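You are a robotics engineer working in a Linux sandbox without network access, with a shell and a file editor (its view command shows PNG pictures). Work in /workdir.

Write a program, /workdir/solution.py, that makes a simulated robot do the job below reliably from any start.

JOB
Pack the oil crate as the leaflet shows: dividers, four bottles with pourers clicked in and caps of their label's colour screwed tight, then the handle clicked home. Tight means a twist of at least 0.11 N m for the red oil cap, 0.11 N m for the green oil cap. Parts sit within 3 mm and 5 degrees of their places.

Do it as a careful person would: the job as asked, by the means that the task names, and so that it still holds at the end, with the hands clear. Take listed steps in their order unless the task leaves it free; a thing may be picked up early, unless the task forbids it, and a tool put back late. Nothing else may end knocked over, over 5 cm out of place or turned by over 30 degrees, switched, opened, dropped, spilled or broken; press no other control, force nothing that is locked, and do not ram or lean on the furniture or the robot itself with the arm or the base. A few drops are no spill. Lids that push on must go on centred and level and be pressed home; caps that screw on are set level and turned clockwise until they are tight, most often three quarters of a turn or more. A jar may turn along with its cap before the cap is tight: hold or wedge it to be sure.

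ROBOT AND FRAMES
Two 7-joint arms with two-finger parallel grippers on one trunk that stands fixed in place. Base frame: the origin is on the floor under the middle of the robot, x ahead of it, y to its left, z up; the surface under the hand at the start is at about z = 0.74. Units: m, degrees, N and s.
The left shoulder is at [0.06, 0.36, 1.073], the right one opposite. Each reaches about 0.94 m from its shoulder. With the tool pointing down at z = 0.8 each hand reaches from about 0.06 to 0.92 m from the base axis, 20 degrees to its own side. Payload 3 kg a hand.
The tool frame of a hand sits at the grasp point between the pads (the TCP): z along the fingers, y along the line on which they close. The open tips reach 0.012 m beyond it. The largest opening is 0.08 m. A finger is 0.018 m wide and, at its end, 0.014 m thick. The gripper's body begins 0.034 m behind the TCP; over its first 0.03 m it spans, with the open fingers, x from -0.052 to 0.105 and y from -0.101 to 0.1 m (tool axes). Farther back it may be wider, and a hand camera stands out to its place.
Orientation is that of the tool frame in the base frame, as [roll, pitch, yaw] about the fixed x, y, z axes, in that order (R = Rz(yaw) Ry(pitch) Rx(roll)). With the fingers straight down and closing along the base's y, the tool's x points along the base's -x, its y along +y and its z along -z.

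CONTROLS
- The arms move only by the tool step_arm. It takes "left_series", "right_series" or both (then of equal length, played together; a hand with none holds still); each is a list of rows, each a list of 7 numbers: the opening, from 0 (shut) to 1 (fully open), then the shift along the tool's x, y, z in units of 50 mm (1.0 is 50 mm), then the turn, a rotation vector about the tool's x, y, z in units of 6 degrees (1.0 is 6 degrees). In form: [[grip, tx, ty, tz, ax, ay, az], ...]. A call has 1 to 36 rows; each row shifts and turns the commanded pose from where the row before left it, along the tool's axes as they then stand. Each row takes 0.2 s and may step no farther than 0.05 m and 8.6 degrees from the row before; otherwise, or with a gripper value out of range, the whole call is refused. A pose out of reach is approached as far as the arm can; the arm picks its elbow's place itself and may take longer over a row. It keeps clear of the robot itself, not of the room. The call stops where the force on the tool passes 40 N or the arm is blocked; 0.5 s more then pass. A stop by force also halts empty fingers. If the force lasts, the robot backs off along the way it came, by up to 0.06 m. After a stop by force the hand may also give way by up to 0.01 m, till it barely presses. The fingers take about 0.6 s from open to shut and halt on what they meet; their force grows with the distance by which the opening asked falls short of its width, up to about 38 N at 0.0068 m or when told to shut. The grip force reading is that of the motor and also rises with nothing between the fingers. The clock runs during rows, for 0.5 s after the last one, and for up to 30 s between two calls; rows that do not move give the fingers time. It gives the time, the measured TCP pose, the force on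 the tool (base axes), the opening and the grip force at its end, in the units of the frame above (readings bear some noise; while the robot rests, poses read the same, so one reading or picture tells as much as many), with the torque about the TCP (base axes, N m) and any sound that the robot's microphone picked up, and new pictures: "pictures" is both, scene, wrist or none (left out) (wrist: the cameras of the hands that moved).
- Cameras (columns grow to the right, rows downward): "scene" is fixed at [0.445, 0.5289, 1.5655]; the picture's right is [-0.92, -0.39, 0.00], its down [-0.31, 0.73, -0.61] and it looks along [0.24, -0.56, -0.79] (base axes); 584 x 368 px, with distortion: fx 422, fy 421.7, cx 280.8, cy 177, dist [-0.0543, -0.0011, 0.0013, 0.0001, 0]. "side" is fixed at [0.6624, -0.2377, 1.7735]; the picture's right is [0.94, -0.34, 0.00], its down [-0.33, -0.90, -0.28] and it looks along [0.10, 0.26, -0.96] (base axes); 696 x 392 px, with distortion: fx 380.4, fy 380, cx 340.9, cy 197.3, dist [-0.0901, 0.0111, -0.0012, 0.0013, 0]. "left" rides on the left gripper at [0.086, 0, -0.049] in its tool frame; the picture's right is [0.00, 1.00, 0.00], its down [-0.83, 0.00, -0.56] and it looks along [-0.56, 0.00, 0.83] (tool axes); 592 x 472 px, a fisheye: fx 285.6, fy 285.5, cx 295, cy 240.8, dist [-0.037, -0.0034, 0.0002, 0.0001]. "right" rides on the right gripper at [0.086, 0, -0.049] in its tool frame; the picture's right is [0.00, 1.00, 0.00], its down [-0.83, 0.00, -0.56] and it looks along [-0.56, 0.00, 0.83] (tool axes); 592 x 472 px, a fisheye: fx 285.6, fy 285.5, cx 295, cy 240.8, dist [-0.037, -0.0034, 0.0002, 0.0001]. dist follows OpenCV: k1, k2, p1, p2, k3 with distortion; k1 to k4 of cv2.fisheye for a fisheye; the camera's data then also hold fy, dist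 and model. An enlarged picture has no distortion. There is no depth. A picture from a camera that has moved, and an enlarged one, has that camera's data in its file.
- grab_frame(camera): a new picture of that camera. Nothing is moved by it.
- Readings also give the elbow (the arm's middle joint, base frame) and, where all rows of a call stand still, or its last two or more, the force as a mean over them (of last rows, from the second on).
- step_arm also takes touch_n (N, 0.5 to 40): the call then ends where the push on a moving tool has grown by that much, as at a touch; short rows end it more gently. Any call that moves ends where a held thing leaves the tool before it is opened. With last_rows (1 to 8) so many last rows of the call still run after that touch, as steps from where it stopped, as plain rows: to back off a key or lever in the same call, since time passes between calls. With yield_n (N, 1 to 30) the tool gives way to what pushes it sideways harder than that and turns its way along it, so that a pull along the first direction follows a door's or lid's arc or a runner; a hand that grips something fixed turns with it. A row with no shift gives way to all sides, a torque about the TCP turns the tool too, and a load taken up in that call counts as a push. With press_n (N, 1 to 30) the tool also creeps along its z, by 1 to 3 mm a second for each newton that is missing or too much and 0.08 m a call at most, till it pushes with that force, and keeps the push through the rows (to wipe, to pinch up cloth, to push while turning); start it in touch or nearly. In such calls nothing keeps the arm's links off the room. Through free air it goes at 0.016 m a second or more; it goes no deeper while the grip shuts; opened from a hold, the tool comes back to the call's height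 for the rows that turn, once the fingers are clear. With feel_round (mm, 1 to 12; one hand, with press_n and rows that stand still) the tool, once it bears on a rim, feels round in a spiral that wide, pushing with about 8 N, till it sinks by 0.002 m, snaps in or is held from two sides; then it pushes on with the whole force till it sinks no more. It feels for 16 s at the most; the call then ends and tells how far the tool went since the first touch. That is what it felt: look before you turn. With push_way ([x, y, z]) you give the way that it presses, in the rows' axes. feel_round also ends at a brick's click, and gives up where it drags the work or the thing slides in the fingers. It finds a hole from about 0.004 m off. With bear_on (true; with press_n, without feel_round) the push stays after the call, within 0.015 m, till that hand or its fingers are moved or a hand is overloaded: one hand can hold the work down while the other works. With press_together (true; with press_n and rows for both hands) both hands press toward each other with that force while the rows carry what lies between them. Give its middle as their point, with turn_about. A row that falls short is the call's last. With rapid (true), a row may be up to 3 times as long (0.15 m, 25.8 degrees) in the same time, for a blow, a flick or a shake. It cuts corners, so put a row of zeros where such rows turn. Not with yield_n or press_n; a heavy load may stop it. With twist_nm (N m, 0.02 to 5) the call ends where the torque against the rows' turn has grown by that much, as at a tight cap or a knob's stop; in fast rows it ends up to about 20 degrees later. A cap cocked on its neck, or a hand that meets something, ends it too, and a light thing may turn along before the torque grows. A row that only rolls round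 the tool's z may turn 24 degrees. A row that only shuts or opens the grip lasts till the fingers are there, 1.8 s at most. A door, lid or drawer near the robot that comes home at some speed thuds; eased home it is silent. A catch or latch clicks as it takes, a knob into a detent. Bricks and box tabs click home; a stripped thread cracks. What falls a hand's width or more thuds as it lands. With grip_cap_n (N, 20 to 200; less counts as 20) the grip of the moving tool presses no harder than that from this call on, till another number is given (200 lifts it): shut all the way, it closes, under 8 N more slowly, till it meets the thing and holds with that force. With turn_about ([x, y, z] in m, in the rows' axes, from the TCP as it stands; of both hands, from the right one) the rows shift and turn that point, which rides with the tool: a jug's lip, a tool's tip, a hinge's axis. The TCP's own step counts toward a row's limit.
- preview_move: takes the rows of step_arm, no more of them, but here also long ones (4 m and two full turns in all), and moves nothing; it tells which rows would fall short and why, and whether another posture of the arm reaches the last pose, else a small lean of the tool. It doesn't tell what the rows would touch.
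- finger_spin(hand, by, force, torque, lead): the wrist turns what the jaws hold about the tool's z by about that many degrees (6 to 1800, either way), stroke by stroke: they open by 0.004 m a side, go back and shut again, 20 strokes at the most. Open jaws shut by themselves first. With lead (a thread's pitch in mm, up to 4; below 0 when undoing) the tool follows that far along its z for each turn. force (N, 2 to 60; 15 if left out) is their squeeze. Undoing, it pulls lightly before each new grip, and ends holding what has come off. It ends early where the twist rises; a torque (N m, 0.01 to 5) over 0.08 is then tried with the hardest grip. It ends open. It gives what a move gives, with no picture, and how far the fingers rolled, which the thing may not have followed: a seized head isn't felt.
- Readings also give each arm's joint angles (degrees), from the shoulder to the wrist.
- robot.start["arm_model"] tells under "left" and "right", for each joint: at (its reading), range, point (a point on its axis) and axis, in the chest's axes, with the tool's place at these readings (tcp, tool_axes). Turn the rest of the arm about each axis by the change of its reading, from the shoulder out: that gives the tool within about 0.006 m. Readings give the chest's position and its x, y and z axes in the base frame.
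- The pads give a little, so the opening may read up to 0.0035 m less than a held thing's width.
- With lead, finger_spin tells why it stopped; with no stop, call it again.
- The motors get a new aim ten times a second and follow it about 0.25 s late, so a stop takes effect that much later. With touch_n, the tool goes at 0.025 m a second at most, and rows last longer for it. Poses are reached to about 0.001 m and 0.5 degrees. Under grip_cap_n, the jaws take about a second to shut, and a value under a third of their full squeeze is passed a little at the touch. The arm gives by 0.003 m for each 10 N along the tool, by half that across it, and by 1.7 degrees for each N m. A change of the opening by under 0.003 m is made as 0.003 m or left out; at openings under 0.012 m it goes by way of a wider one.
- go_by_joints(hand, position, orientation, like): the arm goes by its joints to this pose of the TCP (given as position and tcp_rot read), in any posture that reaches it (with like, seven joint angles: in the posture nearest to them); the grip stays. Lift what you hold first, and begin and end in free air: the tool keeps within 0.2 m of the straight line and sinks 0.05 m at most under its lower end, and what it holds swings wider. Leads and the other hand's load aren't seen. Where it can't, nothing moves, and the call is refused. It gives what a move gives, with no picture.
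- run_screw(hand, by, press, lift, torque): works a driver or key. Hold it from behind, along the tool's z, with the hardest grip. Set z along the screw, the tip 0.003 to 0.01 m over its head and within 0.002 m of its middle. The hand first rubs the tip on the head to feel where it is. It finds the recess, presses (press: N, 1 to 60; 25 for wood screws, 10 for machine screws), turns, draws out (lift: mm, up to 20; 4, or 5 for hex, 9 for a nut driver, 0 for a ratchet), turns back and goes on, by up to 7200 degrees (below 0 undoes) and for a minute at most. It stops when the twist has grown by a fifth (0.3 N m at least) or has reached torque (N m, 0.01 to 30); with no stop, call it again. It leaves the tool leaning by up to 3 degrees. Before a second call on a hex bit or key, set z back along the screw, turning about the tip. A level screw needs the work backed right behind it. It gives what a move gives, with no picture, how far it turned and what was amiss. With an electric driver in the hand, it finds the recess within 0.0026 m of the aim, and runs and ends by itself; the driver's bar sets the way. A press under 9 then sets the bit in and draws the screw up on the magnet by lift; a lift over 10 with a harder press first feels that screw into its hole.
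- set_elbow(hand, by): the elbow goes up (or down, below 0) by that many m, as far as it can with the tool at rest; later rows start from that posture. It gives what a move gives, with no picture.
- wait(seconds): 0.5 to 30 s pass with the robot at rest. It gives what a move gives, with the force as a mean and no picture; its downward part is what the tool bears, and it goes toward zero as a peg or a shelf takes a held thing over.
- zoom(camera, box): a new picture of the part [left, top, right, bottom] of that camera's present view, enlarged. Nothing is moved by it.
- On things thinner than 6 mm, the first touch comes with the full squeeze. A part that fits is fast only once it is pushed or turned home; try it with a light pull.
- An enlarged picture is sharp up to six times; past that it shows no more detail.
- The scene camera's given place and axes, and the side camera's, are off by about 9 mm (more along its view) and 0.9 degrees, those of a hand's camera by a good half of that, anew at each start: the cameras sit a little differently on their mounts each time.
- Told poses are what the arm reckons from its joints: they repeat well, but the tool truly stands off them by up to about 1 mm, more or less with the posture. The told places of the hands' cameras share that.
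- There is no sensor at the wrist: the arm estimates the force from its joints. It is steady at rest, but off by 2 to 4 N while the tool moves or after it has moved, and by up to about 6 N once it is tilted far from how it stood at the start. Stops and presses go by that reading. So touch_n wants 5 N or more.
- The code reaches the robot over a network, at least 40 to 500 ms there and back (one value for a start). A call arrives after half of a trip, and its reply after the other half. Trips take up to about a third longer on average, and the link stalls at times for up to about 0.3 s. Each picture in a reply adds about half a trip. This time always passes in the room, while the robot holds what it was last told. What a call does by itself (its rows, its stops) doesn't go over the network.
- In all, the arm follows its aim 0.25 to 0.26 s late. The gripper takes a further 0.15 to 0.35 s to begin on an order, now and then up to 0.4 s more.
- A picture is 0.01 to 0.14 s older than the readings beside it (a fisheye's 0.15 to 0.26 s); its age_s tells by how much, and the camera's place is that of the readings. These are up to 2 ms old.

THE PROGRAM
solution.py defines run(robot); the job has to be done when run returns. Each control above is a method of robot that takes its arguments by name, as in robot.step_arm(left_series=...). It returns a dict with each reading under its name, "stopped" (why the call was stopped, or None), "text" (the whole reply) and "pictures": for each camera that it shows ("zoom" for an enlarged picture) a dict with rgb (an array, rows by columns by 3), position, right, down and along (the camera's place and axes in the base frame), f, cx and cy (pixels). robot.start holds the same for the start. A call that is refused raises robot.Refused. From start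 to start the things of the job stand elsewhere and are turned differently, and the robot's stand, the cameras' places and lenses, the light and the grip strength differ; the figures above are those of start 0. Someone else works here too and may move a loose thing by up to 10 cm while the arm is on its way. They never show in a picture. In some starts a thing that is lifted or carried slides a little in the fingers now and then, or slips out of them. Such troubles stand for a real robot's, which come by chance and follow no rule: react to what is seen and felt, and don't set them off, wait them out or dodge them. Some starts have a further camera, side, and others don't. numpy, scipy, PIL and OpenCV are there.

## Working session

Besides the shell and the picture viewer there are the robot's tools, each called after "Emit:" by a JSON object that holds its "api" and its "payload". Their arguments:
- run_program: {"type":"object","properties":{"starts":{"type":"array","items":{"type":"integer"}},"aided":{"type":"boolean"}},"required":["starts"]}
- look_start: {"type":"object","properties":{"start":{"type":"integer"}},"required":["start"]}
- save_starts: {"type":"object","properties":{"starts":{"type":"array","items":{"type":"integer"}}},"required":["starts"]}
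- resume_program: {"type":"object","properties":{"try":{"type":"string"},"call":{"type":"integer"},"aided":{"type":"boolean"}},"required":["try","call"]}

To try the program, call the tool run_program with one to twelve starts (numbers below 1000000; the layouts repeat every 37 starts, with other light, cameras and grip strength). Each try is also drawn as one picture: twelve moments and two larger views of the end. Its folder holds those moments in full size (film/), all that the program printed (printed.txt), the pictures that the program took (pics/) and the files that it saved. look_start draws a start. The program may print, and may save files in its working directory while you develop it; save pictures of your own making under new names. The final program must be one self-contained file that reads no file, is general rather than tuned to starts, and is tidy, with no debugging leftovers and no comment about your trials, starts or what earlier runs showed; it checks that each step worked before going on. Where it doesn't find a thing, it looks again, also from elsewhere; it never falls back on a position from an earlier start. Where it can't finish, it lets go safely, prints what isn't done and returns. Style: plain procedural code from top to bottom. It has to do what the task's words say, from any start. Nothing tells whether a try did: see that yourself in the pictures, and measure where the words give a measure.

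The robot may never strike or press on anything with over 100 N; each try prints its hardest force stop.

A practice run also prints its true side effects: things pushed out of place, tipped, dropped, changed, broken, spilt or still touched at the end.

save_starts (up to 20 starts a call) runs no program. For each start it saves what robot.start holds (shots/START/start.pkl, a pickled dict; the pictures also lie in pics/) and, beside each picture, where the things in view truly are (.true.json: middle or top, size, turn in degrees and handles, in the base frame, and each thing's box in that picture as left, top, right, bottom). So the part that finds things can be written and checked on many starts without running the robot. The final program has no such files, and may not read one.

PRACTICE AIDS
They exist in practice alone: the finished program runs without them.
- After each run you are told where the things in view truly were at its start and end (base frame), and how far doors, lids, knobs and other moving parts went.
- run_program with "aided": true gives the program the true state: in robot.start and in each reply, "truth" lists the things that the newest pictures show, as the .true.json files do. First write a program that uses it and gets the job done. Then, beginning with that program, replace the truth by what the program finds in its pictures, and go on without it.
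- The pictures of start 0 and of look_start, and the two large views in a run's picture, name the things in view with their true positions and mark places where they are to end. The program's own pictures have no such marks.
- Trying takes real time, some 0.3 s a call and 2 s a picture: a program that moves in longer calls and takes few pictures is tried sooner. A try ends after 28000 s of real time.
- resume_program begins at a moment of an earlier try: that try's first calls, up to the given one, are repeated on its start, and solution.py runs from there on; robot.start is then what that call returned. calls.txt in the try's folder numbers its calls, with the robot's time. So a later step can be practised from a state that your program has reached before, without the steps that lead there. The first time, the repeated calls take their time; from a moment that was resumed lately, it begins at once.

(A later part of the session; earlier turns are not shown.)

```bash
cd /workdir; awk '$1>=334 && $1<=366' runs/079_start244/log.txt | cut -c1-200; echo; awk '$1>=274 && $1<=298' runs/079_start249/log.txt | cut -c1-200; echo;  awk '$1>=362 && $1<=402' runs/079_start250/log.txt | cut -c1-240
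```

```text
336 921s   locate crate True q 0.87 n 161 moved [ 0. -0.  0.] err [-0.6  0.1  0. ] yaw -0.2 tilt 0.0/0
336 921s   locate green cap True q 0.77 n 140 moved [-1.4  0.8  1.1] err [-0.1  0.3  1.1] yaw 0.0 tilt 0.0/0
336 921s   HOME green cap True [-1.4  0.8  0. ] ([0.628, -0.086], -104.0)
336 921s STATE stage 4 cpu 59
336 921s TAKE left red cap [0.6, 0.047, 0.772] yaw -75 lean 0 -> seat [0.609, -0.054, 0.891] yaw -60 lean 0 cost 1.1
338 926s   locate red cap True q 0.78 n 68 moved [0.6 0.1 0.3] err [ 0.5 -0.4  0.3] yaw 0.0 tilt 0.0/0
340 931s     l  {'touch_n': 8} [0.6012, 0.0477, 0.7727] [179.7, -0.1, 104.9] F [-1.8, -0.8, -1.2] w 0.0474 []
341 933s   width 0.0314 J l [18.9, 40.4, 11.0, 108.5, -13.8, 32.2, -36.0]
343 937s   locate crate True q 0.84 n 264 moved [0.1 0.2 0.1] err [-0.6  0.3  0.1] yaw -0.2 tilt 0.0/0
344 939s   locate crate True q 0.85 n 264 moved [-0.1 -0.1  0.1] err [-0.7  0.2  0.2] yaw -0.2 tilt 0.0/0
345 939s   grip red cap True q 0.82 n 132 wide 0.81 change [ 0.  -0.  -0.2] [0.5 0.3 0. ] err [ 0.7 -0.2 -0. ] yaw 0.0 tilt 0.5/0
345 939s   locate pourer True q 0.78 n 202 moved [-0.5  0.5 -0. ] err [0.4 0.4 0.7] yaw 0.0 tilt 0.0/0
348 946s     l  {'touch_n': 6} [0.6094, -0.054, 0.9036] [179.4, 0.2, 120.5] F [0.2, -1.9, -0.5] w 0.0314 ['stopped in row 12 (left hand): TOUCH']
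348 946s   EASE red cap False h 12.2 J l [25.6, 35.4, 13.6, 94.0, -10.7, 51.4, -16.1] wiggles []
350 949s   locate crate True q 0.84 n 264 moved [-0.1 -0.3 -0.1] err [-0.8 -0.1  0.1] yaw -0.2 tilt 0.0/0
351 949s   grip red cap True q 0.80 n 132 wide 0.80 change [ 0.2  0.  -0.1] [ 0.1 -0.   0. ] err [-0.5 -0.5  1. ] yaw 0.0 tilt 0.5/0
351 949s   locate pourer True q 0.76 n 202 moved [-0.3  0.4 -0. ] err [ 0.4 -0.1  0.7] yaw 0.0 tilt 0.0/0
353 955s     l  {'touch_n': 6} [0.6086, -0.0535, 0.9036] [179.4, 0.2, 120.5] F [-0.3, -2.2, -1.7] w 0.0314 ['stopped in row 12 (left hand): TOUCH']
353 955s   EASE red cap False h 12.4 J l [25.5, 35.3, 13.7, 94.3, -10.7, 51.2, -16.0] wiggles []
355 958s   locate crate True q 0.87 n 264 moved [ 0.  -0.   0.2] err [-0.7 -0.2  0.3] yaw -0.2 tilt 0.0/0
356 958s   grip red cap True q 0.82 n 132 wide 0.82 change [ 0.1 -0.  -0.1] [-0.1 -0.   0. ] err [-0.5 -0.2  0.6] yaw 0.0 tilt 0.1/1
356 958s   locate pourer True q 0.76 n 202 moved [-0.4  0.6 -0. ] err [0.3 0.  0.9] yaw 0.0 tilt 0.0/0
358 964s     l  {'touch_n': 6} [0.6098, -0.055, 0.9037] [179.4, 0.2, 120.5] F [-0.8, -0.9, -0.1] w 0.0314 ['stopped in row 12 (left hand): TOUCH']
358 964s   EASE red cap False h 12.4 J l [25.6, 35.6, 13.7, 93.7, -10.8, 51.5, -16.0] wiggles []
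360 967s   locate crate True q 0.86 n 264 moved [-0.  -0.  -0.2] err [-0.8 -0.2  0.2] yaw -0.1 tilt 0.0/0
361 967s   grip red cap True q 0.84 n 132 wide 0.84 change [ 0.1 -0.  -0.1] [-0.2  0.4 -0. ] err [ 0.2 -0.6  0.6] yaw 0.0 tilt 0.7/0
361 967s   locate pourer True q 0.75 n 198 moved [-0.2  0.4 -0. ] err [ 0.5 -0.1  0.7] yaw 0.0 tilt 0.0/0
364 974s     l  {'touch_n': 6} [0.609, -0.0551, 0.9006] [179.8, 0.4, 120.5] F [-1.7, -1.1, -0.7] w 0.0314 ['stopped in row 13 (left hand): TOUCH']
364 974s   EASE red cap True h 9.5 J l [25.3, 35.8, 13.9, 94.0, -10.4, 51.0, -16.3] wiggles []
365 976s     l  {'press_n': 5} [0.609, -0.0555, 0.9003] [179.6, 0.6, 92.3] F [-2.4, -1.0, 4.4] w 0.0314 []
366 1040s     l finger_spin {'hand': 'left', 'by': 930, 'torque': 0.28, 'lead': 3} [0.6106, -0.0575, 0.8959] [179.2, -0.5, 62.0] F [-1.7, -0.9, 0.9] w 0.0486 T [0.24, -0.01, 0.0] ['fingers rolled: 930

274 678s   locate red cap True q 0.80 n 69 moved [ 0.3 -0.5  0.1] err [ 0.1 -0.6  0.1] yaw 0.0 tilt 0.0/0
277 683s     l  {'touch_n': 8} [0.5141, -0.0998, 0.7677] [180.0, 0.1, 165.1] F [-0.6, -0.5, -0.7] w 0.0482 []
278 685s   width 0.0311 J l [40.2, 43.2, 5.2, 103.2, -6.5, 33.8, 34.6]
280 690s   locate crate True q 0.81 n 213 moved [-0.3 -0.7  0. ] err [-0.9 -0.2 -1. ] yaw -0.6 tilt 0.0/0
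281 692s   locate crate True q 0.83 n 221 moved [0.2 0.4 0. ] err [-0.7  0.2 -1. ] yaw -0.6 tilt 0.0/0
282 692s   grip red cap True q 0.80 n 120 wide 0.84 change [-0.6  0.2 -0.2] [ 0.6 -0.2  0. ] err [ 0.2 -0.9 -0.1] yaw 0.0 tilt 0.4/0
282 692s   locate pourer True q 0.81 n 204 moved [-0.3 -0.3 -0. ] err [ 0.2 -0.4 -0.5] yaw 0.0 tilt 0.0/0
286 700s     l  {'touch_n': 6} [0.6722, -0.0456, 0.9034] [179.3, 0.0, 135.6] F [-1.0, -2.1, 0.2] w 0.0311 ['stopped in row 13 (left hand): TOUCH']
286 700s   EASE red cap False h 13.2 J l [27.3, 43.8, 8.6, 78.7, -7.8, 57.9, -6.7] wiggles []
288 703s   locate crate True q 0.82 n 225 moved [-0.1  0.1  0. ] err [-0.8  0.4 -1. ] yaw -0.6 tilt 0.0/0
289 703s   grip red cap True q 0.87 n 122 wide 0.88 change [-0.  -0.1 -0.1] [-0.2  0.3 -0. ] err [ 0.  -0.4 -0.5] yaw 0.0 tilt 0.5/1
289 703s   locate pourer True q 0.81 n 204 moved [-0.2 -0.5 -0. ] err [ 0.3 -0.4 -0.5] yaw 0.0 tilt 0.0/0
291 708s     l  {'touch_n': 6} [0.6715, -0.0454, 0.9025] [179.7, 0.4, 135.2] F [1.5, 0.0, -0.8] w 0.0311 ['stopped in row 13 (left hand): TOUCH']
291 708s   EASE red cap False h 12.3 J l [27.0, 43.5, 8.9, 79.5, -7.6, 57.0, -7.3] wiggles []
293 712s   locate crate True q 0.81 n 229 moved [-0.  -0.   0.2] err [-0.8  0.3 -0.8] yaw -0.7 tilt 0.0/0
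294 712s   grip red cap True q 0.85 n 122 wide 0.85 change [-0.  -0.1 -0. ] [-0.2  0.1  0. ] err [ 0.  -0.8 -0.3] yaw 0.0 tilt 0.4/0
294 712s   locate pourer True q 0.82 n 204 moved [-0.4 -0.3 -0. ] err [ 0.1 -0.3 -0.3] yaw 0.0 tilt 0.0/0

365 889s   locate crate True q 0.82 n 191 moved [ 0.   0.1 -0.2] err [-0.1  1.5 -1.5] yaw 0.2 tilt 0.0/0
365 889s   locate red cap True q 0.82 n 140 moved [-0.2 -0.2  1.8] err [-0.7  1.3  0.3] yaw 0.0 tilt 0.0/0
365 889s   HOME red cap True [-0.2 -0.2  0. ] ([0.67, -0.038], 72.0)
365 889s STATE stage 4 cpu 68
365 889s TAKE left red cap [0.66, 0.075, 0.773] yaw -60 lean 7 -> seat [0.654, -0.003, 0.89] yaw -63 lean 7 cost 5.6
368 900s   locate red cap True q 0.79 n 66 moved [-4.5 -1.1  0.4] err [-0.2  0.1  0.4] yaw 0.0 tilt 0.0/0
370 903s     l  {'touch_n': 8} [0.6557, 0.074, 0.7727] [179.9, 6.9, 120.1] F [-0.7, -0.7, -0.9] w 0.0485 []
371 904s   width 0.0308 J l [17.2, 43.3, 8.2, 104.3, -3.3, 27.1, -34.1]
373 907s   locate crate True q 0.86 n 250 moved [ 0.6 -1.4  0.7] err [ 0.5  0.1 -0.9] yaw -0.3 tilt 0.0/0
374 909s   locate crate True q 0.85 n 265 moved [-0.3 -0.2  0.3] err [ 0.2 -0.  -0.6] yaw -0.4 tilt 0.0/0
375 909s   grip red cap True q 0.80 n 124 wide 0.80 change [-0.1 -0.1 -0. ] [ 0.5  0.2 -0. ] err [-0.2 -0.   0.8] yaw 0.0 tilt 0.6/0
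375 909s   locate pourer True q 0.82 n 202 moved [-0.5 -1.6  0. ] err [ 0.5  0.1 -0. ] yaw 0.0 tilt 0.0/0
378 915s     l  {'touch_n': 6} [0.6537, -0.0044, 0.9009] [179.4, 7.1, 116.4] F [-2.0, -0.3, -0.1] w 0.0308 ['stopped in row 13 (left hand): TOUCH']
378 915s   EASE red cap True h 10.2 J l [20.6, 34.4, 11.8, 97.7, -4.7, 42.3, -30.2] wiggles []
382 918s   locate crate True q 0.86 n 265 moved [-0.   0.   0.1] err [ 0.2  0.2 -0.4] yaw -0.4 tilt 0.0/0
382 918s   locate red cap True q 0.83 n 136 moved [0.6 1.3 0.4] err [0.  0.6 1.2] yaw 0.0 tilt 0.0/0
382 918s   HOME red cap False [ 0.6  1.3 10.6] ([0.67, -0.038], 72.0)
382 918s STATE stage 4 cpu 70
382 918s TAKE left red cap [0.654, -0.003, 0.901] yaw -64 lean 0 -> seat [0.653, -0.005, 0.891] yaw -64 lean 0 cost 0.8
384 921s   locate red cap True q 0.78 n 68 moved [ 0.  -0.1  0. ] err [0.1 0.6 1.2] yaw 0.0 tilt 0.0/0
388 926s     l  {'touch_n': 8} [0.6541, -0.0038, 0.9011] [179.8, -0.1, 116.2] F [-0.1, -0.3, 0.2] w 0.0479 []
389 928s   width 0.0308 J l [22.9, 37.0, 10.4, 91.1, -8.1, 52.6, -27.6]
390 930s     l  {'press_n': 5} [0.6544, -0.0039, 0.9009] [179.9, -0.1, 88.2] F [-2.5, 1.1, 4.5] w 0.0308 []
391 995s     l finger_spin {'hand': 'left', 'by': 930, 'torque': 0.28, 'lead': 3} [0.6532, -0.0052, 0.8936] [179.6, -0.8, 57.9] F [-2.1, 0.8, -0.8] w 0.0477 T [-0.13, -0.13, -0.01] ['fingers rolled: 930.0', 'strokes: 7']
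395 1008s     l  {'press_n': 20, 'twist_nm': 0.28} [0.6553, -0.0061, 0.892] [179.8, 0.2, 54.9] F [-5.0, 1.2, 20.3] w 0.0306 T [-0.03, -0.18, 0.06] []
400 1022s     l  {'press_n': 20, 'twist_nm': 0.28} [0.6555, -0.0062, 0.8914] [-180.0, 0.4, 112.2] F [-4.5, 0.9, 1.0] w 0.0306 T [0.23, -0.05, -0.04] ['stopped in row 18 (left hand): the torque grew by the amount asked']
402 1024s     l  {'press_n': 20, 'twist_nm': 0.28} [0.656, -0.0058, 0.8915] [-180.0, 0.8, 111.0] F [-2.5, 0.6, 0.3] w 0.0306 T [0.01, -0.19, -0.11] ['stopped in row 7 (left hand): the torque grew by the amount asked']
```

```bash
cd /workdir; cat runs/079_start243/log.txt | grep -v "locate crate\|touch_n': 8" | cut -c1-220 | sed -n 1,75p
```

```text
7 22s STOCK missing [] []
7 22s STATE stage 0 cpu 49
9 58s TAKE left green bottle [0.73, 0.267, 0.866] yaw -46 lean 0 -> table [0.66, 0.447, 0.861] yaw -35 lean 0 cost 0.0
10 64s   locate green bottle True q 0.76 n 156 moved [-0.8 -0.3  0.2] err [ 0.6 -0.2  0.2] yaw -2.4 tilt 0.0/0
14 72s   width 0.0257 J l [-9.4, 38.1, 19.8, 97.2, -16.3, 47.5, -30.9]
17 78s   grip green bottle True q 0.67 n 314 wide 0.67 change [ 0.7 -0.2 -0.7] [-0.5 -0.  -0.9] err [0.3 0.6 0.8] yaw -2.0 tilt 0.6/1
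19 82s     l  {'touch_n': 6} [0.6618, 0.4464, 0.8615] [-179.2, 0.2, 144.2] F [-0.2, 0.9, -1.9] w 0.0257 ['stopped in row 4 (left hand): TOUCH']
22 87s   locate green bottle True q 0.71 n 171 moved [ 0.5 -0.6  0.1] err [0.9 0.4 0.1] yaw -0.5 tilt 0.0/0
22 87s STATE stage 0 cpu 50
22 87s TAKE left divider [0.796, 0.285, 0.792] yaw -90 lean 0 -> seat [0.669, 0.047, 0.795] yaw -12 lean 0 cost 1.1
23 91s   locate divider True q 0.90 n 100 moved [-1.2  0.1  0.1] err [0.4 0.3 0.1] yaw -0.2 tilt 0.0/0
28 99s   width 0.0047 J l [-9.9, 57.3, 21.6, 75.6, -23.7, 51.1, -72.8]
30 102s     l  {} [0.7841, 0.2645, 0.8831] [179.8, 0.2, 96.4] F [1.2, -0.2, -0.4] w 0.0 ['stopped in row 4 (left hand): the held thing left the tool']
30 102s TROUBLE the divider slipped out of the left hand
38 130s   locate divider False q 0.57 n 487 moved [0. 0. 0.] err [-1.3 -0.1  0. ] yaw 0.0 tilt 179.4/172
38 130s STOCK missing ['divider'] []
43 171s   locate divider False q 0.62 n 489 moved [0. 0. 0.] err [3.6 1.  0.1] yaw 0.2 tilt 176.9/172
43 171s STOCK missing ['divider'] [('divider', [0.845, 0.285, 0.773], 172)]
48 216s   locate divider False q 0.54 n 544 moved [0. 0. 0.] err [1.5 0.1 0.1] yaw 0.4 tilt 171.6/172
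48 216s STOCK missing ['divider'] [('divider', [0.845, 0.285, 0.773], 173)]
53 257s STOCK missing [] [('divider', [0.844, 0.285, 0.773], 172), ('divider', [0.808, 0.284, 0.759], 88)]
55 283s     r go_by_joints {'hand': 'right', 'position': [0.45, -0.45, 1.08], 'orientation': [180, 0, 180], 'like': [0, -25, 0, 144, 0, 62, 0]} [0.4498, -0.4498, 1.0797] [179.9, -0.3, -179.9] F [-1.2, 1.0, -1.6] w 0.08 [
57 293s INSPECT divider [0.808, 0.285, 0.76] q 0.85 err [0.7 0.5 0.8] yaw 0.1 tilt 89.6/90
57 293s STATE stage 0 cpu 127
57 293s SLIDE divider (array([-61., -51.,   0.]), 4.1, [])
58 306s   locate divider True q 0.74 n 112 moved [-0.1  0.2 -0. ] err [0.6 0.7 0.8] yaw 0.0 tilt 89.6/90
59 310s     l  {'touch_n': 6} [0.7916, 0.2517, 0.7744] [179.9, 0.1, -150.2] F [-0.1, 0.9, 0.1] w 0.0 ['stopped in row 13 (left hand): TOUCH']
60 315s     l  {'press_n': 8} [0.7324, 0.2021, 0.7573] [-179.9, 0.4, -150.1] F [5.7, 3.8, 7.4] w 0.0 []
63 323s TRUTH divider None off by [16. 40.  8.] tilt 81
67 340s   locate divider False q 0.59 n 552 moved [0. 0. 0.] err [3.1 3.1 0.1] yaw 0.2 tilt 171.7/172
67 340s   locate divider False q 0.11 n 546 moved [0. 0. 0.] err [-15.6 -39.9  -8.5] yaw -27.9 tilt 90.0/81
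67 340s STOCK missing [] [('divider', [0.763, 0.273, 0.757], 79), ('divider', [0.845, 0.283, 0.773], 167)]
69 372s     r go_by_joints {'hand': 'right', 'position': [0.45, -0.45, 1.08], 'orientation': [180, 0, 180], 'like': [0, -25, 0, 144, 0, 62, 0]} [0.4497, -0.4501, 1.0803] [-179.8, 0.0, 179.8] F [-0.1, -0.9, 0.4] w 0.08 []
72 383s INSPECT divider [0.762, 0.273, 0.756] q 0.87 err [ 0.4  0.2 -0.1] yaw 0.2 tilt 81.5/81
74 398s INSPECT divider [0.842, 0.283, 0.773] q 0.66 err [1.1 0.7 0.2] yaw -0.3 tilt 172.3/172
74 398s STATE stage 0 cpu 167
74 398s TAKE right divider [0.781, 0.232, 0.771] yaw -62 lean 10 -> seat [0.642, 0.053, 0.795] yaw -12 lean 0 cost 10.7
75 411s   locate divider True q 0.96 n 102 moved [-0.8  0.1  0.1] err [-0.4  0.3  0. ] yaw 0.2 tilt 81.5/81
78 417s PASS divider by left w 54.7
81 433s   grip divider True q 0.76 n 195 wide 0.76 change [-0.1 -0.1 -0.3] [-0.8 -0.  -0.3] err [0.5 0.8 0.2] yaw 0.2 tilt 44.1/45
82 435s   grip divider True q 0.68 n 193 wide 0.68 change [-0.   0.1  0.1] [0.3 0.1 0. ] err [0.5 0.6 0.2] yaw 0.2 tilt 44.4/45
89 457s     l go_by_joints {'hand': 'left', 'position': [0.45, 0.45, 1.08], 'orientation': [180, 0, 180], 'like': [0, -25, 0, 144, 0, 62, 0]} [0.4499, 0.4497, 1.0804] [179.7, 0.0, 179.8] F [1.7, -0.1, 0.1] w 0.0627 []
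89 457s   width 0.0046 J r [23.3, 29.2, -2.7, 91.7, 54.8, 55.4, -190.3]
98 482s     r  {'touch_n': 6} [0.641, 0.0532, 0.7947] [179.8, 0.1, 168.1] F [0.6, 1.0, 0.7] w 0.0046 ['stopped in row 16 (right hand): TOUCH']
98 482s   EASE divider True h -0.1 J r [59.2, 55.2, -30.3, 83.8, 32.9, 49.9, 30.1] wiggles []
102 491s   locate divider True q 0.70 n 190 moved [ 1.   0.  -0.6] err [-0.   0.2 -0.7] yaw -0.1 tilt 0.0/0
102 491s   HOME divider True [1. 0. 0.] ([0.668, 0.047], -12.0)
102 491s STATE stage 1 cpu 171
102 491s TAKE left divider [0.842, 0.311, 0.792] yaw -90 lean 4 -> seat [0.674, 0.075, 0.795] yaw -102 lean 0 cost 4.2
104 501s     r go_by_joints {'hand': 'right', 'position': [0.45, -0.45, 1.08], 'orientation': [180, 0, 180], 'like': [0, -25, 0, 144, 0, 62, 0]} [0.45, -0.4499, 1.0799] [-179.9, -0.1, 179.9] F [1.0, 0.4, -0.2] w 0.0135 [
105 507s   locate divider True q 0.77 n 131 moved [ 0.2  0.5 -0.1] err [0.9 1.2 0.2] yaw -0.5 tilt 171.6/172
111 516s   width 0.0046 J l [2.8, 76.3, 2.0, 34.9, -1.9, 73.7, -86.8]
119 534s     l  {'touch_n': 6} [0.6758, 0.0754, 0.7953] [180.0, -0.1, 78.2] F [1.6, 0.4, 1.4] w 0.0046 ['stopped in row 15 (left hand): TOUCH']
119 534s   EASE divider True h 0.7 J l [19.4, 44.4, 6.1, 95.5, -6.7, 40.5, -72.9] wiggles []
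123 543s   locate divider True q 0.64 n 124 moved [0.1 0.9 0.3] err [0.9 0.7 0.4] yaw -89.9 tilt 180.0/0
123 543s   HOME divider True [0.1 0.9 0. ] ([0.669, 0.047], -12.0)
123 543s STATE stage 2 cpu 173
123 543s TAKE left green bottle [0.662, 0.447, 0.861] yaw -62 lean 0 -> seat [0.702, 0.068, 0.869] yaw -57 lean 0 cost 0.0
124 548s   locate green bottle True q 0.71 n 176 moved [-0.7 -0.5  0.3] err [1.1 0.6 0.3] yaw -0.2 tilt 0.0/0
129 557s   width 0.0257 J l [-1.9, 27.0, -6.5, 114.8, 4.6, 38.4, -74.4]
130 559s     l  {} [0.6615, 0.4472, 0.8864] [179.9, 0.0, 116.9] F [0.8, 0.6, -1.7] w 0.0 ['stopped in row 2 (left hand): the held thing left the tool']
130 559s TROUBLE the green bottle slipped out of the left hand
138 587s STOCK missing [] []
138 587s STATE stage 2 cpu 178
138 587s TAKE right red bottle [0.654, -0.257, 0.866] yaw 71 lean 0 -> seat [0.692, 0.014, 0.869] yaw 63 lean 0 cost 0.0
140 602s   locate red bottle True q 0.70 n 175 moved [-0.4 -0.4  0.3] err [-0.2 -0.1  0.3] yaw -0.1 tilt 0.0/0
143 609s   width 0.0256 J r [-9.9, 27.3, 20.2, 115.5, -14.9, 39.4, -50.3]
147 617s   grip red bottle True q 0.63 n 364 wide 0.63 change [-0.3  0.1 -0.4] [-0.8  0.6 -0.8] err [-0.9 -0.7  0.5] yaw 0.1 tilt 1.0/1
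153 630s     r  {'touch_n': 6} [0.6902, 0.0147, 0.8694] [-179.1, 0.5, -117.6] F [-0.1, -0.5, -3.1] w 0.0256 ['stopped in row 15 (right hand): TOUCH']
153 630s   EASE red bottle True h 1.3 J r [13.7, 48.2, 22.9, 80.1, -21.4, 55.0, -20.6] wiggles []
157 634s   locate red bottle True q 0.57 n 302 moved [-0.3  0.3  1.5] err [ 0.1 -0.5  1.1] yaw -0.9 tilt 0.0/0
157 634s   HOME red bottle True [-0.3  0.3  0. ] ([0.67, 0.046], -12.0)
157 634s STATE stage 2 cpu 179
157 634s TAKE right green bottle [0.713, -0.129, 0.866] yaw 99 lean 0 -> seat [0.649, 0.079, 0.869] yaw 93 lean 0 cost 0.0
158 638s   locate green bottle True q 0.74 n 168 moved [-0.5 -0.6  0.2] err [ 0.  -0.4  0.2] yaw 0.4 tilt 0.0/0
```

```bash
cd /workdir; cat src/d_find.py; cat dev/fv.py; ls runs/079_start243/pics | grep png | sed -n 20,75p | tr '\n' ' '; ls runs/079_start243/*.pkl | head -8
```

```text
# ---------------------------------------------------------------- finding things

CELL = 0.002
AREA = ((0.38, 1.08), (-0.78, 0.62))

# For each kind, the usual ways for it to rest: its turn, the period of its yaw, and telling cuts (height, tint).
RESTS = {
    "crate": [((0, 0, 0), 180, [(0.057, "pine"), (0.05, "brass")])],
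    "red bottle": [((0, 0, 0), 180, [(0.124, "glass"), (0.045, "red")])],
    "green bottle": [((0, 0, 0), 180, [(0.124, "glass"), (0.045, "green")])],
    "handle": [((0, 0, 0), 180, [(0.15, "walnut"), (0.11, "walnut"), (0.06, "walnut")]),
               ((180, 0, 0), 180, [(0.15, "walnut"), (0.1, "walnut"), (0.01, "walnut")]),
               ((0, 90, 0), 360, [(0.129, "walnut"), (0.08, "walnut"), (0.003, "walnut")]),
               ((90, 0, 0), 360, [(0.009, "walnut")])],
    "divider": [((roll, 0, 0), 180, [(0.052, "pine"), (0.035, "pine")]) for roll in (0, 180)],
    "red cap": [((0, 0, 0), 0, [(0.026, "red")]), ((0, 90, 0), 360, [(0.016, "red")])],
    "green cap": [((0, 0, 0), 0, [(0.026, "green")]), ((0, 90, 0), 360, [(0.016, "green")])],
    "pourer": [((0, tilt, 0), 360 * (tilt > 0), [(0.0105, "white")]) for tilt in (0, 64, 90, 112)],
}
COUNTS = {"crate": 1, "red bottle": 2, "green bottle": 2, "handle": 1, "divider": 2,
          "red cap": 2, "green cap": 2, "pourer": 4}

# The quality of a fit from which on a thing counts as still there, as newly found, and as needing no better fit.
FAIR_FIT = {"crate": 0.45, "bottle": 0.33, "handle": 0.35, "divider": 0.38, "cap": 0.38, "pourer": 0.4}
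GOOD_FIT = {"crate": 0.45, "bottle": 0.35, "handle": 0.48, "divider": 0.5, "cap": 0.55, "pourer": 0.55}
CLEAR_FIT = {"crate": 0.72, "bottle": 0.45, "handle": 0.55, "divider": 0.65, "cap": 0.7, "pourer": 0.7}


def family(thing):
    return thing.kind.split()[-1]


def middle_of(thing):
    return apply(thing.pose, SHAPES[thing.kind].middle)


def cloud_of(thing):
    return apply(thing.pose, SHAPES[thing.kind].cloud)


def resting(kind, turn):
    """The pose of a kind that rests on z = 0 with this turn, its middle over the origin."""
    pose = frame(turn=turn)
    middle = apply(pose, SHAPES[kind].middle)
    return shifted(pose, (-middle[0], -middle[1], -apply(pose, SHAPES[kind].cloud)[:, 2].min()))


def cells_of(area):
    xs, ys = [np.arange(low, high, CELL) for low, high in area]
    return grid(xs, ys, [0.0]).reshape(len(xs), len(ys), 3)


def layer(views, cells, tint, height):
    """The mean likeness to a tint over the views in a level cut through the room, and the weight of those views."""
    total, weights = np.zeros(cells.shape[:2], np.float32), np.zeros(cells.shape[:2], np.float32)
    coarse = cells[::4, ::4] + height * UP

    def spread_out(values):
        to_fine = np.array([[0.25, 0, 0], [0, 0.25, 0]])
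        return cv2.warpAffine(values.astype(np.float32), to_fine, total.shape[::-1],
                              flags=cv2.INTER_LINEAR | cv2.WARP_INVERSE_MAP, borderMode=cv2.BORDER_REPLICATE)

    for view in views:
        rays = apply(inverse(view.tool), coarse) - world.mount[view.hand][:3, 3]
        spots = project(view, coarse)
        clear = in_picture(view, spots) & (rays[..., 2] > -0.85 * rays[..., 0])
        weight = spread_out(clear / (1 + (np.linalg.norm(rays, axis=-1) / 0.4) ** 4))
        total += weight * cv2.remap(tint_map(view, tint), spread_out(spots), None, cv2.INTER_LINEAR)
        weights += weight
    return total / (weights + 0.1), weights


def stencil(kind, pose, height, tint):
    """A kernel that favours the tint in a cut through the thing, and disfavours it round about."""
    model = SHAPES[kind]
    reach = span(np.linalg.norm(model.high - model.low) / 2 + 0.016, CELL)
    points = apply(inverse(pose), grid(reach, reach, [height]))
    inside, solid = np.zeros(len(points), bool), np.zeros(len(points), bool)
    for part in model.solids:
        within = depth_in(part, points) > 0
        solid |= within
        inside |= within & (part.tint == tint)
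    inside, solid = [mask.reshape(len(reach), -1).astype(np.uint8) for mask in (inside, solid)]
    if kind == "crate":
        solid = cv2.morphologyEx(solid, cv2.MORPH_CLOSE, np.ones((55, 55), np.uint8), borderValue=0)
    distance = cv2.distanceTransform(1 - solid, cv2.DIST_L2, 3) * CELL
    around = (distance > 0.005) & (distance < 0.014)
    return (inside / inside.sum() - 0.8 * around / around.sum()).astype(np.float32)


def guesses(kind, views, area, limit):
    """Likely poses of a kind, grouped by place, best first."""
    cells = cells_of(area)
    maps = []
    for turn, period, cuts in RESTS[kind]:
        rest = resting(kind, turn)
        layers = [(layer(views, cells, tint, TABLE + 0.003 + height)[0], stencil(kind, rest, height, tint))
                  for height, tint in cuts]
        yaws = np.arange(0, period, 6 if kind in ("crate", "divider", "handle") else 20) if period else [0]
        best, best_yaw = np.full(cells.shape[:2], -1.0), np.zeros(cells.shape[:2])
        for yaw in yaws:
            score = 0
            for likeness, kernel in layers:
                spin = cv2.getRotationMatrix2D(((len(kernel) - 1) / 2,) * 2, float(yaw), 1)
                match = cv2.filter2D(likeness, -1, cv2.warpAffine(kernel, spin, kernel.shape))
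                score = score + np.log(np.maximum(match, 0) + 0.05)
            score = np.exp(score / len(layers)) - 0.05
            best_yaw[score > best] = yaw
            best = np.maximum(best, score)
        maps.append((rest, best, best_yaw))
    behind_trays = cells[..., 0] > max((tray[0, 3] + TRAY_HALF[0] + 0.01 for tray in world.trays), default=np.inf)
    one_place = {"handle": 0.06, "crate": 0.03, "divider": 0.03}.get(kind, 0.016)
    for _ in range(limit):
        overall = np.max([best for _, best, _ in maps], axis=0)
        top = np.unravel_index((overall * np.where(behind_trays, 0.3, 1)).argmax(), overall.shape)
        if overall[top] < 0.08:
            return
        near = np.linalg.norm(cells - cells[top], axis=2) < one_place
        poses = []
        for rest, best, best_yaw in maps:
            peak = np.unravel_index((best * near).argmax(), near.shape)
            if best[peak] > 0.6 * overall[top]:
                poses.append(upright(*cells[peak][:2], level_at(cells[peak]), best_yaw[peak]) @ rest)
            best[near] = 0
        yield poses


def is_round(thing):
    return family(thing) in ("cap", "pourer")


def nearest_views(thing, views, count):
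    points = cloud_of(thing)[::7]
    merit = [in_sight(view, points, thing).mean() * view.focal[0]
             / np.linalg.norm(camera_of(view)[:3, 3] - middle_of(thing)) for view in views]
    return [views[k] for k in np.argsort(merit)[::-1][:count] if merit[k] > 0.3 * max(merit)]


def fit_resting(thing, views, shift, turn, rise=0.002):
    """Fits a thing that rests on a level surface; returns its pose and the quality of the fit."""
    slant = slant_of(thing.pose)
    turn = 0 if is_round(thing) and slant < 10 else turn
    sway = 6 if thing.kind == "divider" and slant < 20 and not thing.seat else 0
    pivot = upright(*middle_of(thing) - (0.022 * UP if sway else 0), yaw_of(thing.pose))
    ranges, spreads = (shift, shift, 0, sway * (len(views) < 3), 0, turn), (0.005, 0.005, rise, sway / 3, 0, turn)
    pose, quality, count = fit_pose(thing, views, ranges, spreads, pivot)
    return pose, quality * min(1, count / 30)


def is_inside_another(thing):
    core = middle_of(thing) + 0.5 * (cloud_of(thing) - middle_of(thing))
    return any((depth_in(SHAPES[other.kind].hull, apply(inverse(other.pose), core)) > 0).mean() > 0.25
               for other in world.things)


def turned_in_place(kind, pose, turn):
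    """The pose after a turn about the thing's middle, in its own axes."""
    return pose @ frame(SHAPES[kind].middle, turn) @ frame(-SHAPES[kind].middle)


def look_alikes(kind, pose):
    """The poses that a guess can't tell from its own."""
    if "bottle" in kind:
        turns = [(0, 0, 45), (0, 0, 90), (0, 0, 135)]
    elif slant_of(pose) > 20:
        turns = [180 * pose[2, :3]]
    else:
        turns = [(180, 0, 0)] * (kind.split()[-1] in ("cap", "pourer", "handle"))
    return [pose] + [turned_in_place(kind, pose, turn) for turn in turns]


def judge(kind, poses, views):
    """Fits each guess at one place, and returns the best as a thing with the quality of its fit."""
    best, best_quality = None, -1
    for pose in poses:
        thing = Thing(kind, pose)
        if is_inside_another(thing):
            continue
        turn = 8 if kind in ("crate", "divider", "handle") else 25
        thing.pose, quality = fit_resting(thing, nearest_views(thing, views, 4), 0.008, turn)
        quality += 0.04 * (tilt_of(pose) < 10 and is_round(thing))
        if quality > best_quality and not is_inside_another(thing):
            best, best_quality = thing, quality
    return best, best_quality


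def resting_fits(views, kind, area, hints):
    """Things of a kind that rest in a usual way, or as hinted, each with the quality of its fit."""
    for pose in hints:
        yield judge(kind, [pose], views)
    for poses in guesses(kind, views, area, 2 * missing_count(kind) + 5):
        yield judge(kind, [alike for pose in poses for alike in look_alikes(kind, pose)], views)


def unexplained(view, tints):
    """A copy of the view in which the known things speak neither for these tints nor much against them."""
    maps = {tint: tint_map(view, tint).copy() for tint in tints}
    for thing in world.things:
        for solid in SHAPES[thing.kind].solids:
            spots = project(view, apply(pose_in(thing, view), solid.corners))
            for likeness in maps.values():
                cv2.fillConvexPoly(likeness, cv2.convexHull(spots.astype(np.int32)), 0.25)
    return amended(view, maps=maps)


def likely_places(views, model, area, limit):
    """Places above the table where a patch of the model's main tint stands out, best first."""
    cells, heights = cells_of(area), TABLE + np.arange(0.005, 0.13, 0.01)
    patch = (min(12, int(model.high[2] / 2 / CELL)),) * 2
    layers = [layer(views, cells, model.main_tint, height)[0] for height in heights]
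    merit = np.array([cv2.blur(cut, patch) - 0.8 * cv2.blur(cut, (6 * patch[0],) * 2) for cut in layers])
    for _ in range(limit):
        level, *top = np.unravel_index(merit.argmax(), merit.shape)
        yield cells[tuple(top)] + heights[level] * UP
        merit[:, np.linalg.norm(cells - cells[tuple(top)], axis=2) < 0.06] = -1


def silhouette_scores(model, views, poses, gap):
    """For many poses at once: how well the tints show just inside the model's contours, and not just outside."""
    pick = np.flatnonzero(model.tints != "any")[::len(model.points) // (150 if model.smooth.any() else 60)]
    points, faces = model.points[pick], [face[pick] for face in model.faces]
    outward = gap * sum(faces) / np.linalg.norm(sum(faces), axis=1)[:, None]
    sides = [np.c_[points + side * outward, np.ones(len(points))].astype(np.float32) for side in (-1, 1)]
    scores = []
    for view in views:
        seen = (inverse(camera_of(view)) @ poses)[:, :3].astype(np.float32)
        eyes = -np.einsum("nij,ni->nj", seen[:, :, :3], seen[:, :, 3])
        first, second = [eyes @ face.T > (points * face).sum(1) for face in faces]
        for tint, likeness in view.maps.items():
            rows, columns = np.nonzero((first != second) & (model.tints[pick] == tint))
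            spots = [pixels(view, (side @ seen.swapaxes(1, 2))[rows, columns])[:, ::-1] for side in sides]
            last = np.array(likeness.shape) - 1
            inner, outer = [likeness[tuple(np.rint(spot).astype(int).clip(0, last).T)] for spot in spots]
            total = np.bincount(rows, inner * (1 - 0.8 * outer), len(poses))
            scores.append(total / (np.bincount(rows, minlength=len(poses)) + 1))
    lowest = (poses[:, 2, :3] @ model.cloud[::5].T).min(1) + poses[:, 2, 3]
    return np.mean(scores, axis=0) * ramp(lowest - TABLE, -0.02, -0.003)


def breed_pose(model, views, place):
    """The best pose of a model at a place and its score, bred from random ones by ever smaller changes."""
    dice, count, brood = np.random.default_rng(0), 6000, 20
    points = model.points[model.tints == model.main_tint]
    anchors = points.mean(0) + 0.8 * dice.random((count, 1)) ** 2 * (dice.choice(points, count) - points.mean(0))
    turns = Rotation.from_quat(dice.normal(size=(count, 4)))
    poses = frames(dice.normal(place, 0.008, (count, 3)) - turns.apply(anchors), turns)
    scores = silhouette_scores(model, views, poses, 0.007)
    for kept, spread in zip((200, 120, 80, 60, 40, 30, 20, 20), np.geomspace(1, 0.2, 8)):
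        poses = np.repeat(poses[np.argsort(-scores)[:kept]], brood, axis=0)
        changes = spread * dice.normal(size=(len(poses), 6))
        changes[::brood] = 0
        nudges = frames(model.middle + 0.006 * changes[:, :3], Rotation.from_rotvec(0.2 * changes[:, 3:]))
        poses = poses @ nudges @ frame(-model.middle)
        scores = silhouette_scores(model, views, poses, 0.002 + 0.005 * spread)
        best = scores.reshape(kept, brood).argmax(1) + brood * np.arange(kept)
        poses, scores = poses[best], scores[best]
    return poses[scores.argmax()], scores.max()


def fit_freely(thing, views):
    """Fits a thing that may lie or lean in any way; returns the quality of the fit, less a handicap."""
    spin = 0 if is_round(thing) else 1
    wide = [(0.016, 0.016, 0.016, 0, 0, 0), (0, 0, 0, 14, 8, 12)] if thing.kind == "handle" else []
    for ranges in wide + [(0.005, 0.005, 0.005, 0, 0, 0), (0, 0, 0, 8, 8, 12 * spin), (0,) * 6]:
        pivot = thing.pose @ frame(SHAPES[thing.kind].middle)
        thing.pose, quality, count = fit_pose(thing, views, ranges, (0.005, 0.005, 0.005, 5, 5, 5 * spin), pivot)
    return quality * min(1, count / 30) - 0.06


def is_supported(thing):
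    """Tells whether a thing lies on the table or on a known thing, and not in the air."""
    points = cloud_of(thing)
    others = cKDTree(np.vstack([cloud_of(other) for other in world.things]))
    return points[:, 2].min() < TABLE + 0.022 or others.query(points)[0].min() < 0.008


def best_of(rated, count):
    return [item for item, _ in sorted(rated, key=lambda both: -both[1])[:count]]


def fallen_fits(views, kind, area, hints):
    """Things of a kind that lie or lean in any way, or about as hinted, each with the quality of its fit."""
    model = SHAPES[kind]
    masked = [unexplained(view, set(model.tints) - {"any"}) for view in views]
    bred = [breed_pose(model, nearest_views(Thing(kind, frame(place - model.middle)), masked, 5) or masked, place)
            for place in likely_places(masked, model, area, 8)]
    poses = list(hints)
    for pose in best_of(bred, 3):
        poses += look_alikes(kind, pose) if "bottle" in kind else [pose, turned_in_place(kind, pose, (180, 0, 0))]
    for pose in poses:
        thing = Thing(kind, pose)
        yield thing, fit_freely(thing, nearest_views(thing, views, 5)) * is_supported(thing)


def area_around(place, reach):
    return [(middle - reach, middle + reach) for middle in place[:2]]


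def missing_count(kind):
    return COUNTS[kind] - sum(thing.kind == kind for thing in world.things)


def accept(fits, least):
    """Adds the best of the fits to the known things, as far as such things are missing; returns those added."""
    known = len(world.things)
    for thing, quality in sorted(fits, key=lambda fit: -fit[1]):
        if thing and quality > least[family(thing)] and missing_count(thing.kind) and not is_inside_another(thing):
            world.things.append(thing)
    return world.things[known:]


def find_missing(views, kind, area=AREA, hints=()):
    """Looks in the views for the things of a kind that aren't known; adds and returns those found.

    A big part that fits a usual rest only fairly may in truth have fallen, so the better fit decides.
    """
    known, fits = len(world.things), []
    for fit in resting_fits(views, kind, area, hints) if missing_count(kind) else ():
        fits.append(fit)
        accept([fit], CLEAR_FIT)
        if not missing_count(kind):
            break
    if kind.split()[-1] in ("cap", "pourer"):
        accept(fits, GOOD_FIT)
    if missing_count(kind) and kind != "crate":
        near_misses = [(thing.pose, quality) for thing, quality in fits if thing and thing not in world.things]
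        fits += fallen_fits(views, kind, area, [*hints, *best_of(near_misses, 3)])
    accept(fits, GOOD_FIT)
    return world.things[known:]
"""replay of logged fits: load(try) -> records; setup(rec) -> thing, views"""
from base import *
import json,base
def load(t):
    R=[]
    with open(f'/workdir/runs/{t}/fits.pkl','rb') as f:
        while True:
            try: R.append(pickle.load(f));R[-1]['try']=t
            except EOFError: return R
def unplain(o,memo):
    if id(o) in memo: return memo[id(o)]
    if isinstance(o,SimpleNamespace):
        n=memo[id(o)]=Thing(None,None) if o.is_thing else SimpleNamespace();n.__dict__.update({k:unplain(v,memo) for k,v in vars(o).items() if k!='is_thing'});return n
    if isinstance(o,list): return [unplain(x,memo) for x in o]
    if isinstance(o,dict): return {k:unplain(v,memo) for k,v in o.items()}
    return o
INDEX={}
def picture(t,n,c):
    if (t,c) not in INDEX:
        INDEX[t,c]={int(cv2.imread(f)[::7,::7].astype(int).sum()):f[:-4] for f in glob.glob(f'/workdir/runs/{t}/pics/*_{c}.png')}
    b=INDEX[t,c].get(n) or f'/workdir/runs/{t}/pics/{n:03d}_{c}';p=json.load(open(b+'.json'));p['rgb']=cv2.imread(b+'.png')[...,::-1].copy();return p
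def setup(r):
    vars(world).update(unplain(r['world'],{}));vs=[]
    for (n,c),h,place,w in r['views']:
        p=picture(r['try'],n,c);v=make_view(h,p,place,w);v.rgb=p['rgb'];vs.append(v)
    return world.things[r['i']],vs
def kind(r): return r['world']['things'][r['i']].kind
def held(r): return bool(r['world']['things'][r['i']].holder)
def apply_result(t,res):
    if t.holder: t.grip=res[0]
    else: t.pose=res[0]
def show(recs,out='a',cols=4,size=460,refit=False):
    ims=[];lab=[]
    for r in recs:
        t,vs=setup(r);res=fit_pose(t,vs,*r['args']) if refit else r['result'];apply_result(t,res)
        ims.append(overlay(vs[-1],t,None,size));lab.append('%s %d %s q%.2f'%(r['try'][-7:],r['n'],t.kind,res[1]))
    montage(ims,cols,f'/workdir/view/{out}.png',None,lab)
if __name__=='__main__':
    recs=[]
    for a in sys.argv[1:]:
        t,ns=a.split(':');recs+=[r for r in load(t) if r['n'] in map(int,ns.split(','))]
    show(recs)
def load_state(t,n):
    world.dropped=[]
    vars(world).update(unplain(pickle.load(open(f'/workdir/runs/{t}/state{n:04d}.pkl','rb')),{}))
    world.reading={h+k:v for h in HANDS for k,v in (('_position',world.aim[h][:3,3]),('_tcp_rot',Rotation.from_matrix(world.aim[h][:3,:3]).as_euler('xyz',degrees=True)),('_gripper_width',world.opening[h]),('_joint angles',[0,0,0,0,0,0,-45]))}
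def view_of(t,n,h,w=.08,cam=None):
    b=f'/workdir/runs/{t}/pics/{n:03d}_{cam or h}';p=json.load(open(b+'.json'));p['rgb']=cv2.imread(b+'.png')[...,::-1].copy()
    R=np.column_stack([p['right'],p['down'],p['along']])@NOMINAL_MOUNT[:3,:3].T
    return make_view(h,p,np.array(p['position'])-R@NOMINAL_MOUNT[:3,3],w)
def surveys(t):
    ns=sorted(int(f.split('/')[-1][:-9]) for f in glob.glob(f'/workdir/runs/{t}/pics/*_left.png'))
    import os
    ns=[n for n in ns if n and os.path.exists(f'/workdir/runs/{t}/pics/{n:03d}_right.png')]
    return [ns[k:k+5] for k in range(0,len(ns),5)]
def survey_views(t,k): return [view_of(t,n,h) for n in surveys(t)[k] for h in HANDS]
040_left.png 045_left.png 045_right.png 047_left.png 047_right.png 048_left.png 048_right.png 050_left.png 050_right.png 051_left.png 051_right.png 053_left.png 053_right.png 055_left.png 055_right.png 056_left.png 056_right.png 057_left.png 057_right.png 059_left.png 059_right.png 060_left.png 060_right.png 062_left.png 062_right.png 063_left.png 063_right.png 064_left.png 064_right.png 066_left.png 066_right.png 067_left.png 067_right.png 069_left.png 069_right.png 070_left.png 070_right.png 071_left.png 071_right.png 072_left.png 072_right.png 077_left.png 078_left.png 080_left.png 086_left.png 086_right.png 087_left.png 087_right.png 089_left.png 089_right.png 090_left.png 090_right.png 091_left.png 091_right.png 095_left.png 096_left.png runs/079_start243/fits.pkl
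runs/079_start243/state0007.pkl
runs/079_start243/state0022.pkl
runs/079_start243/state0057.pkl
runs/079_start243/state0074.pkl
runs/079_start243/state0102.pkl
runs/079_start243/state0123.pkl
runs/079_start243/state0138.pkl
```

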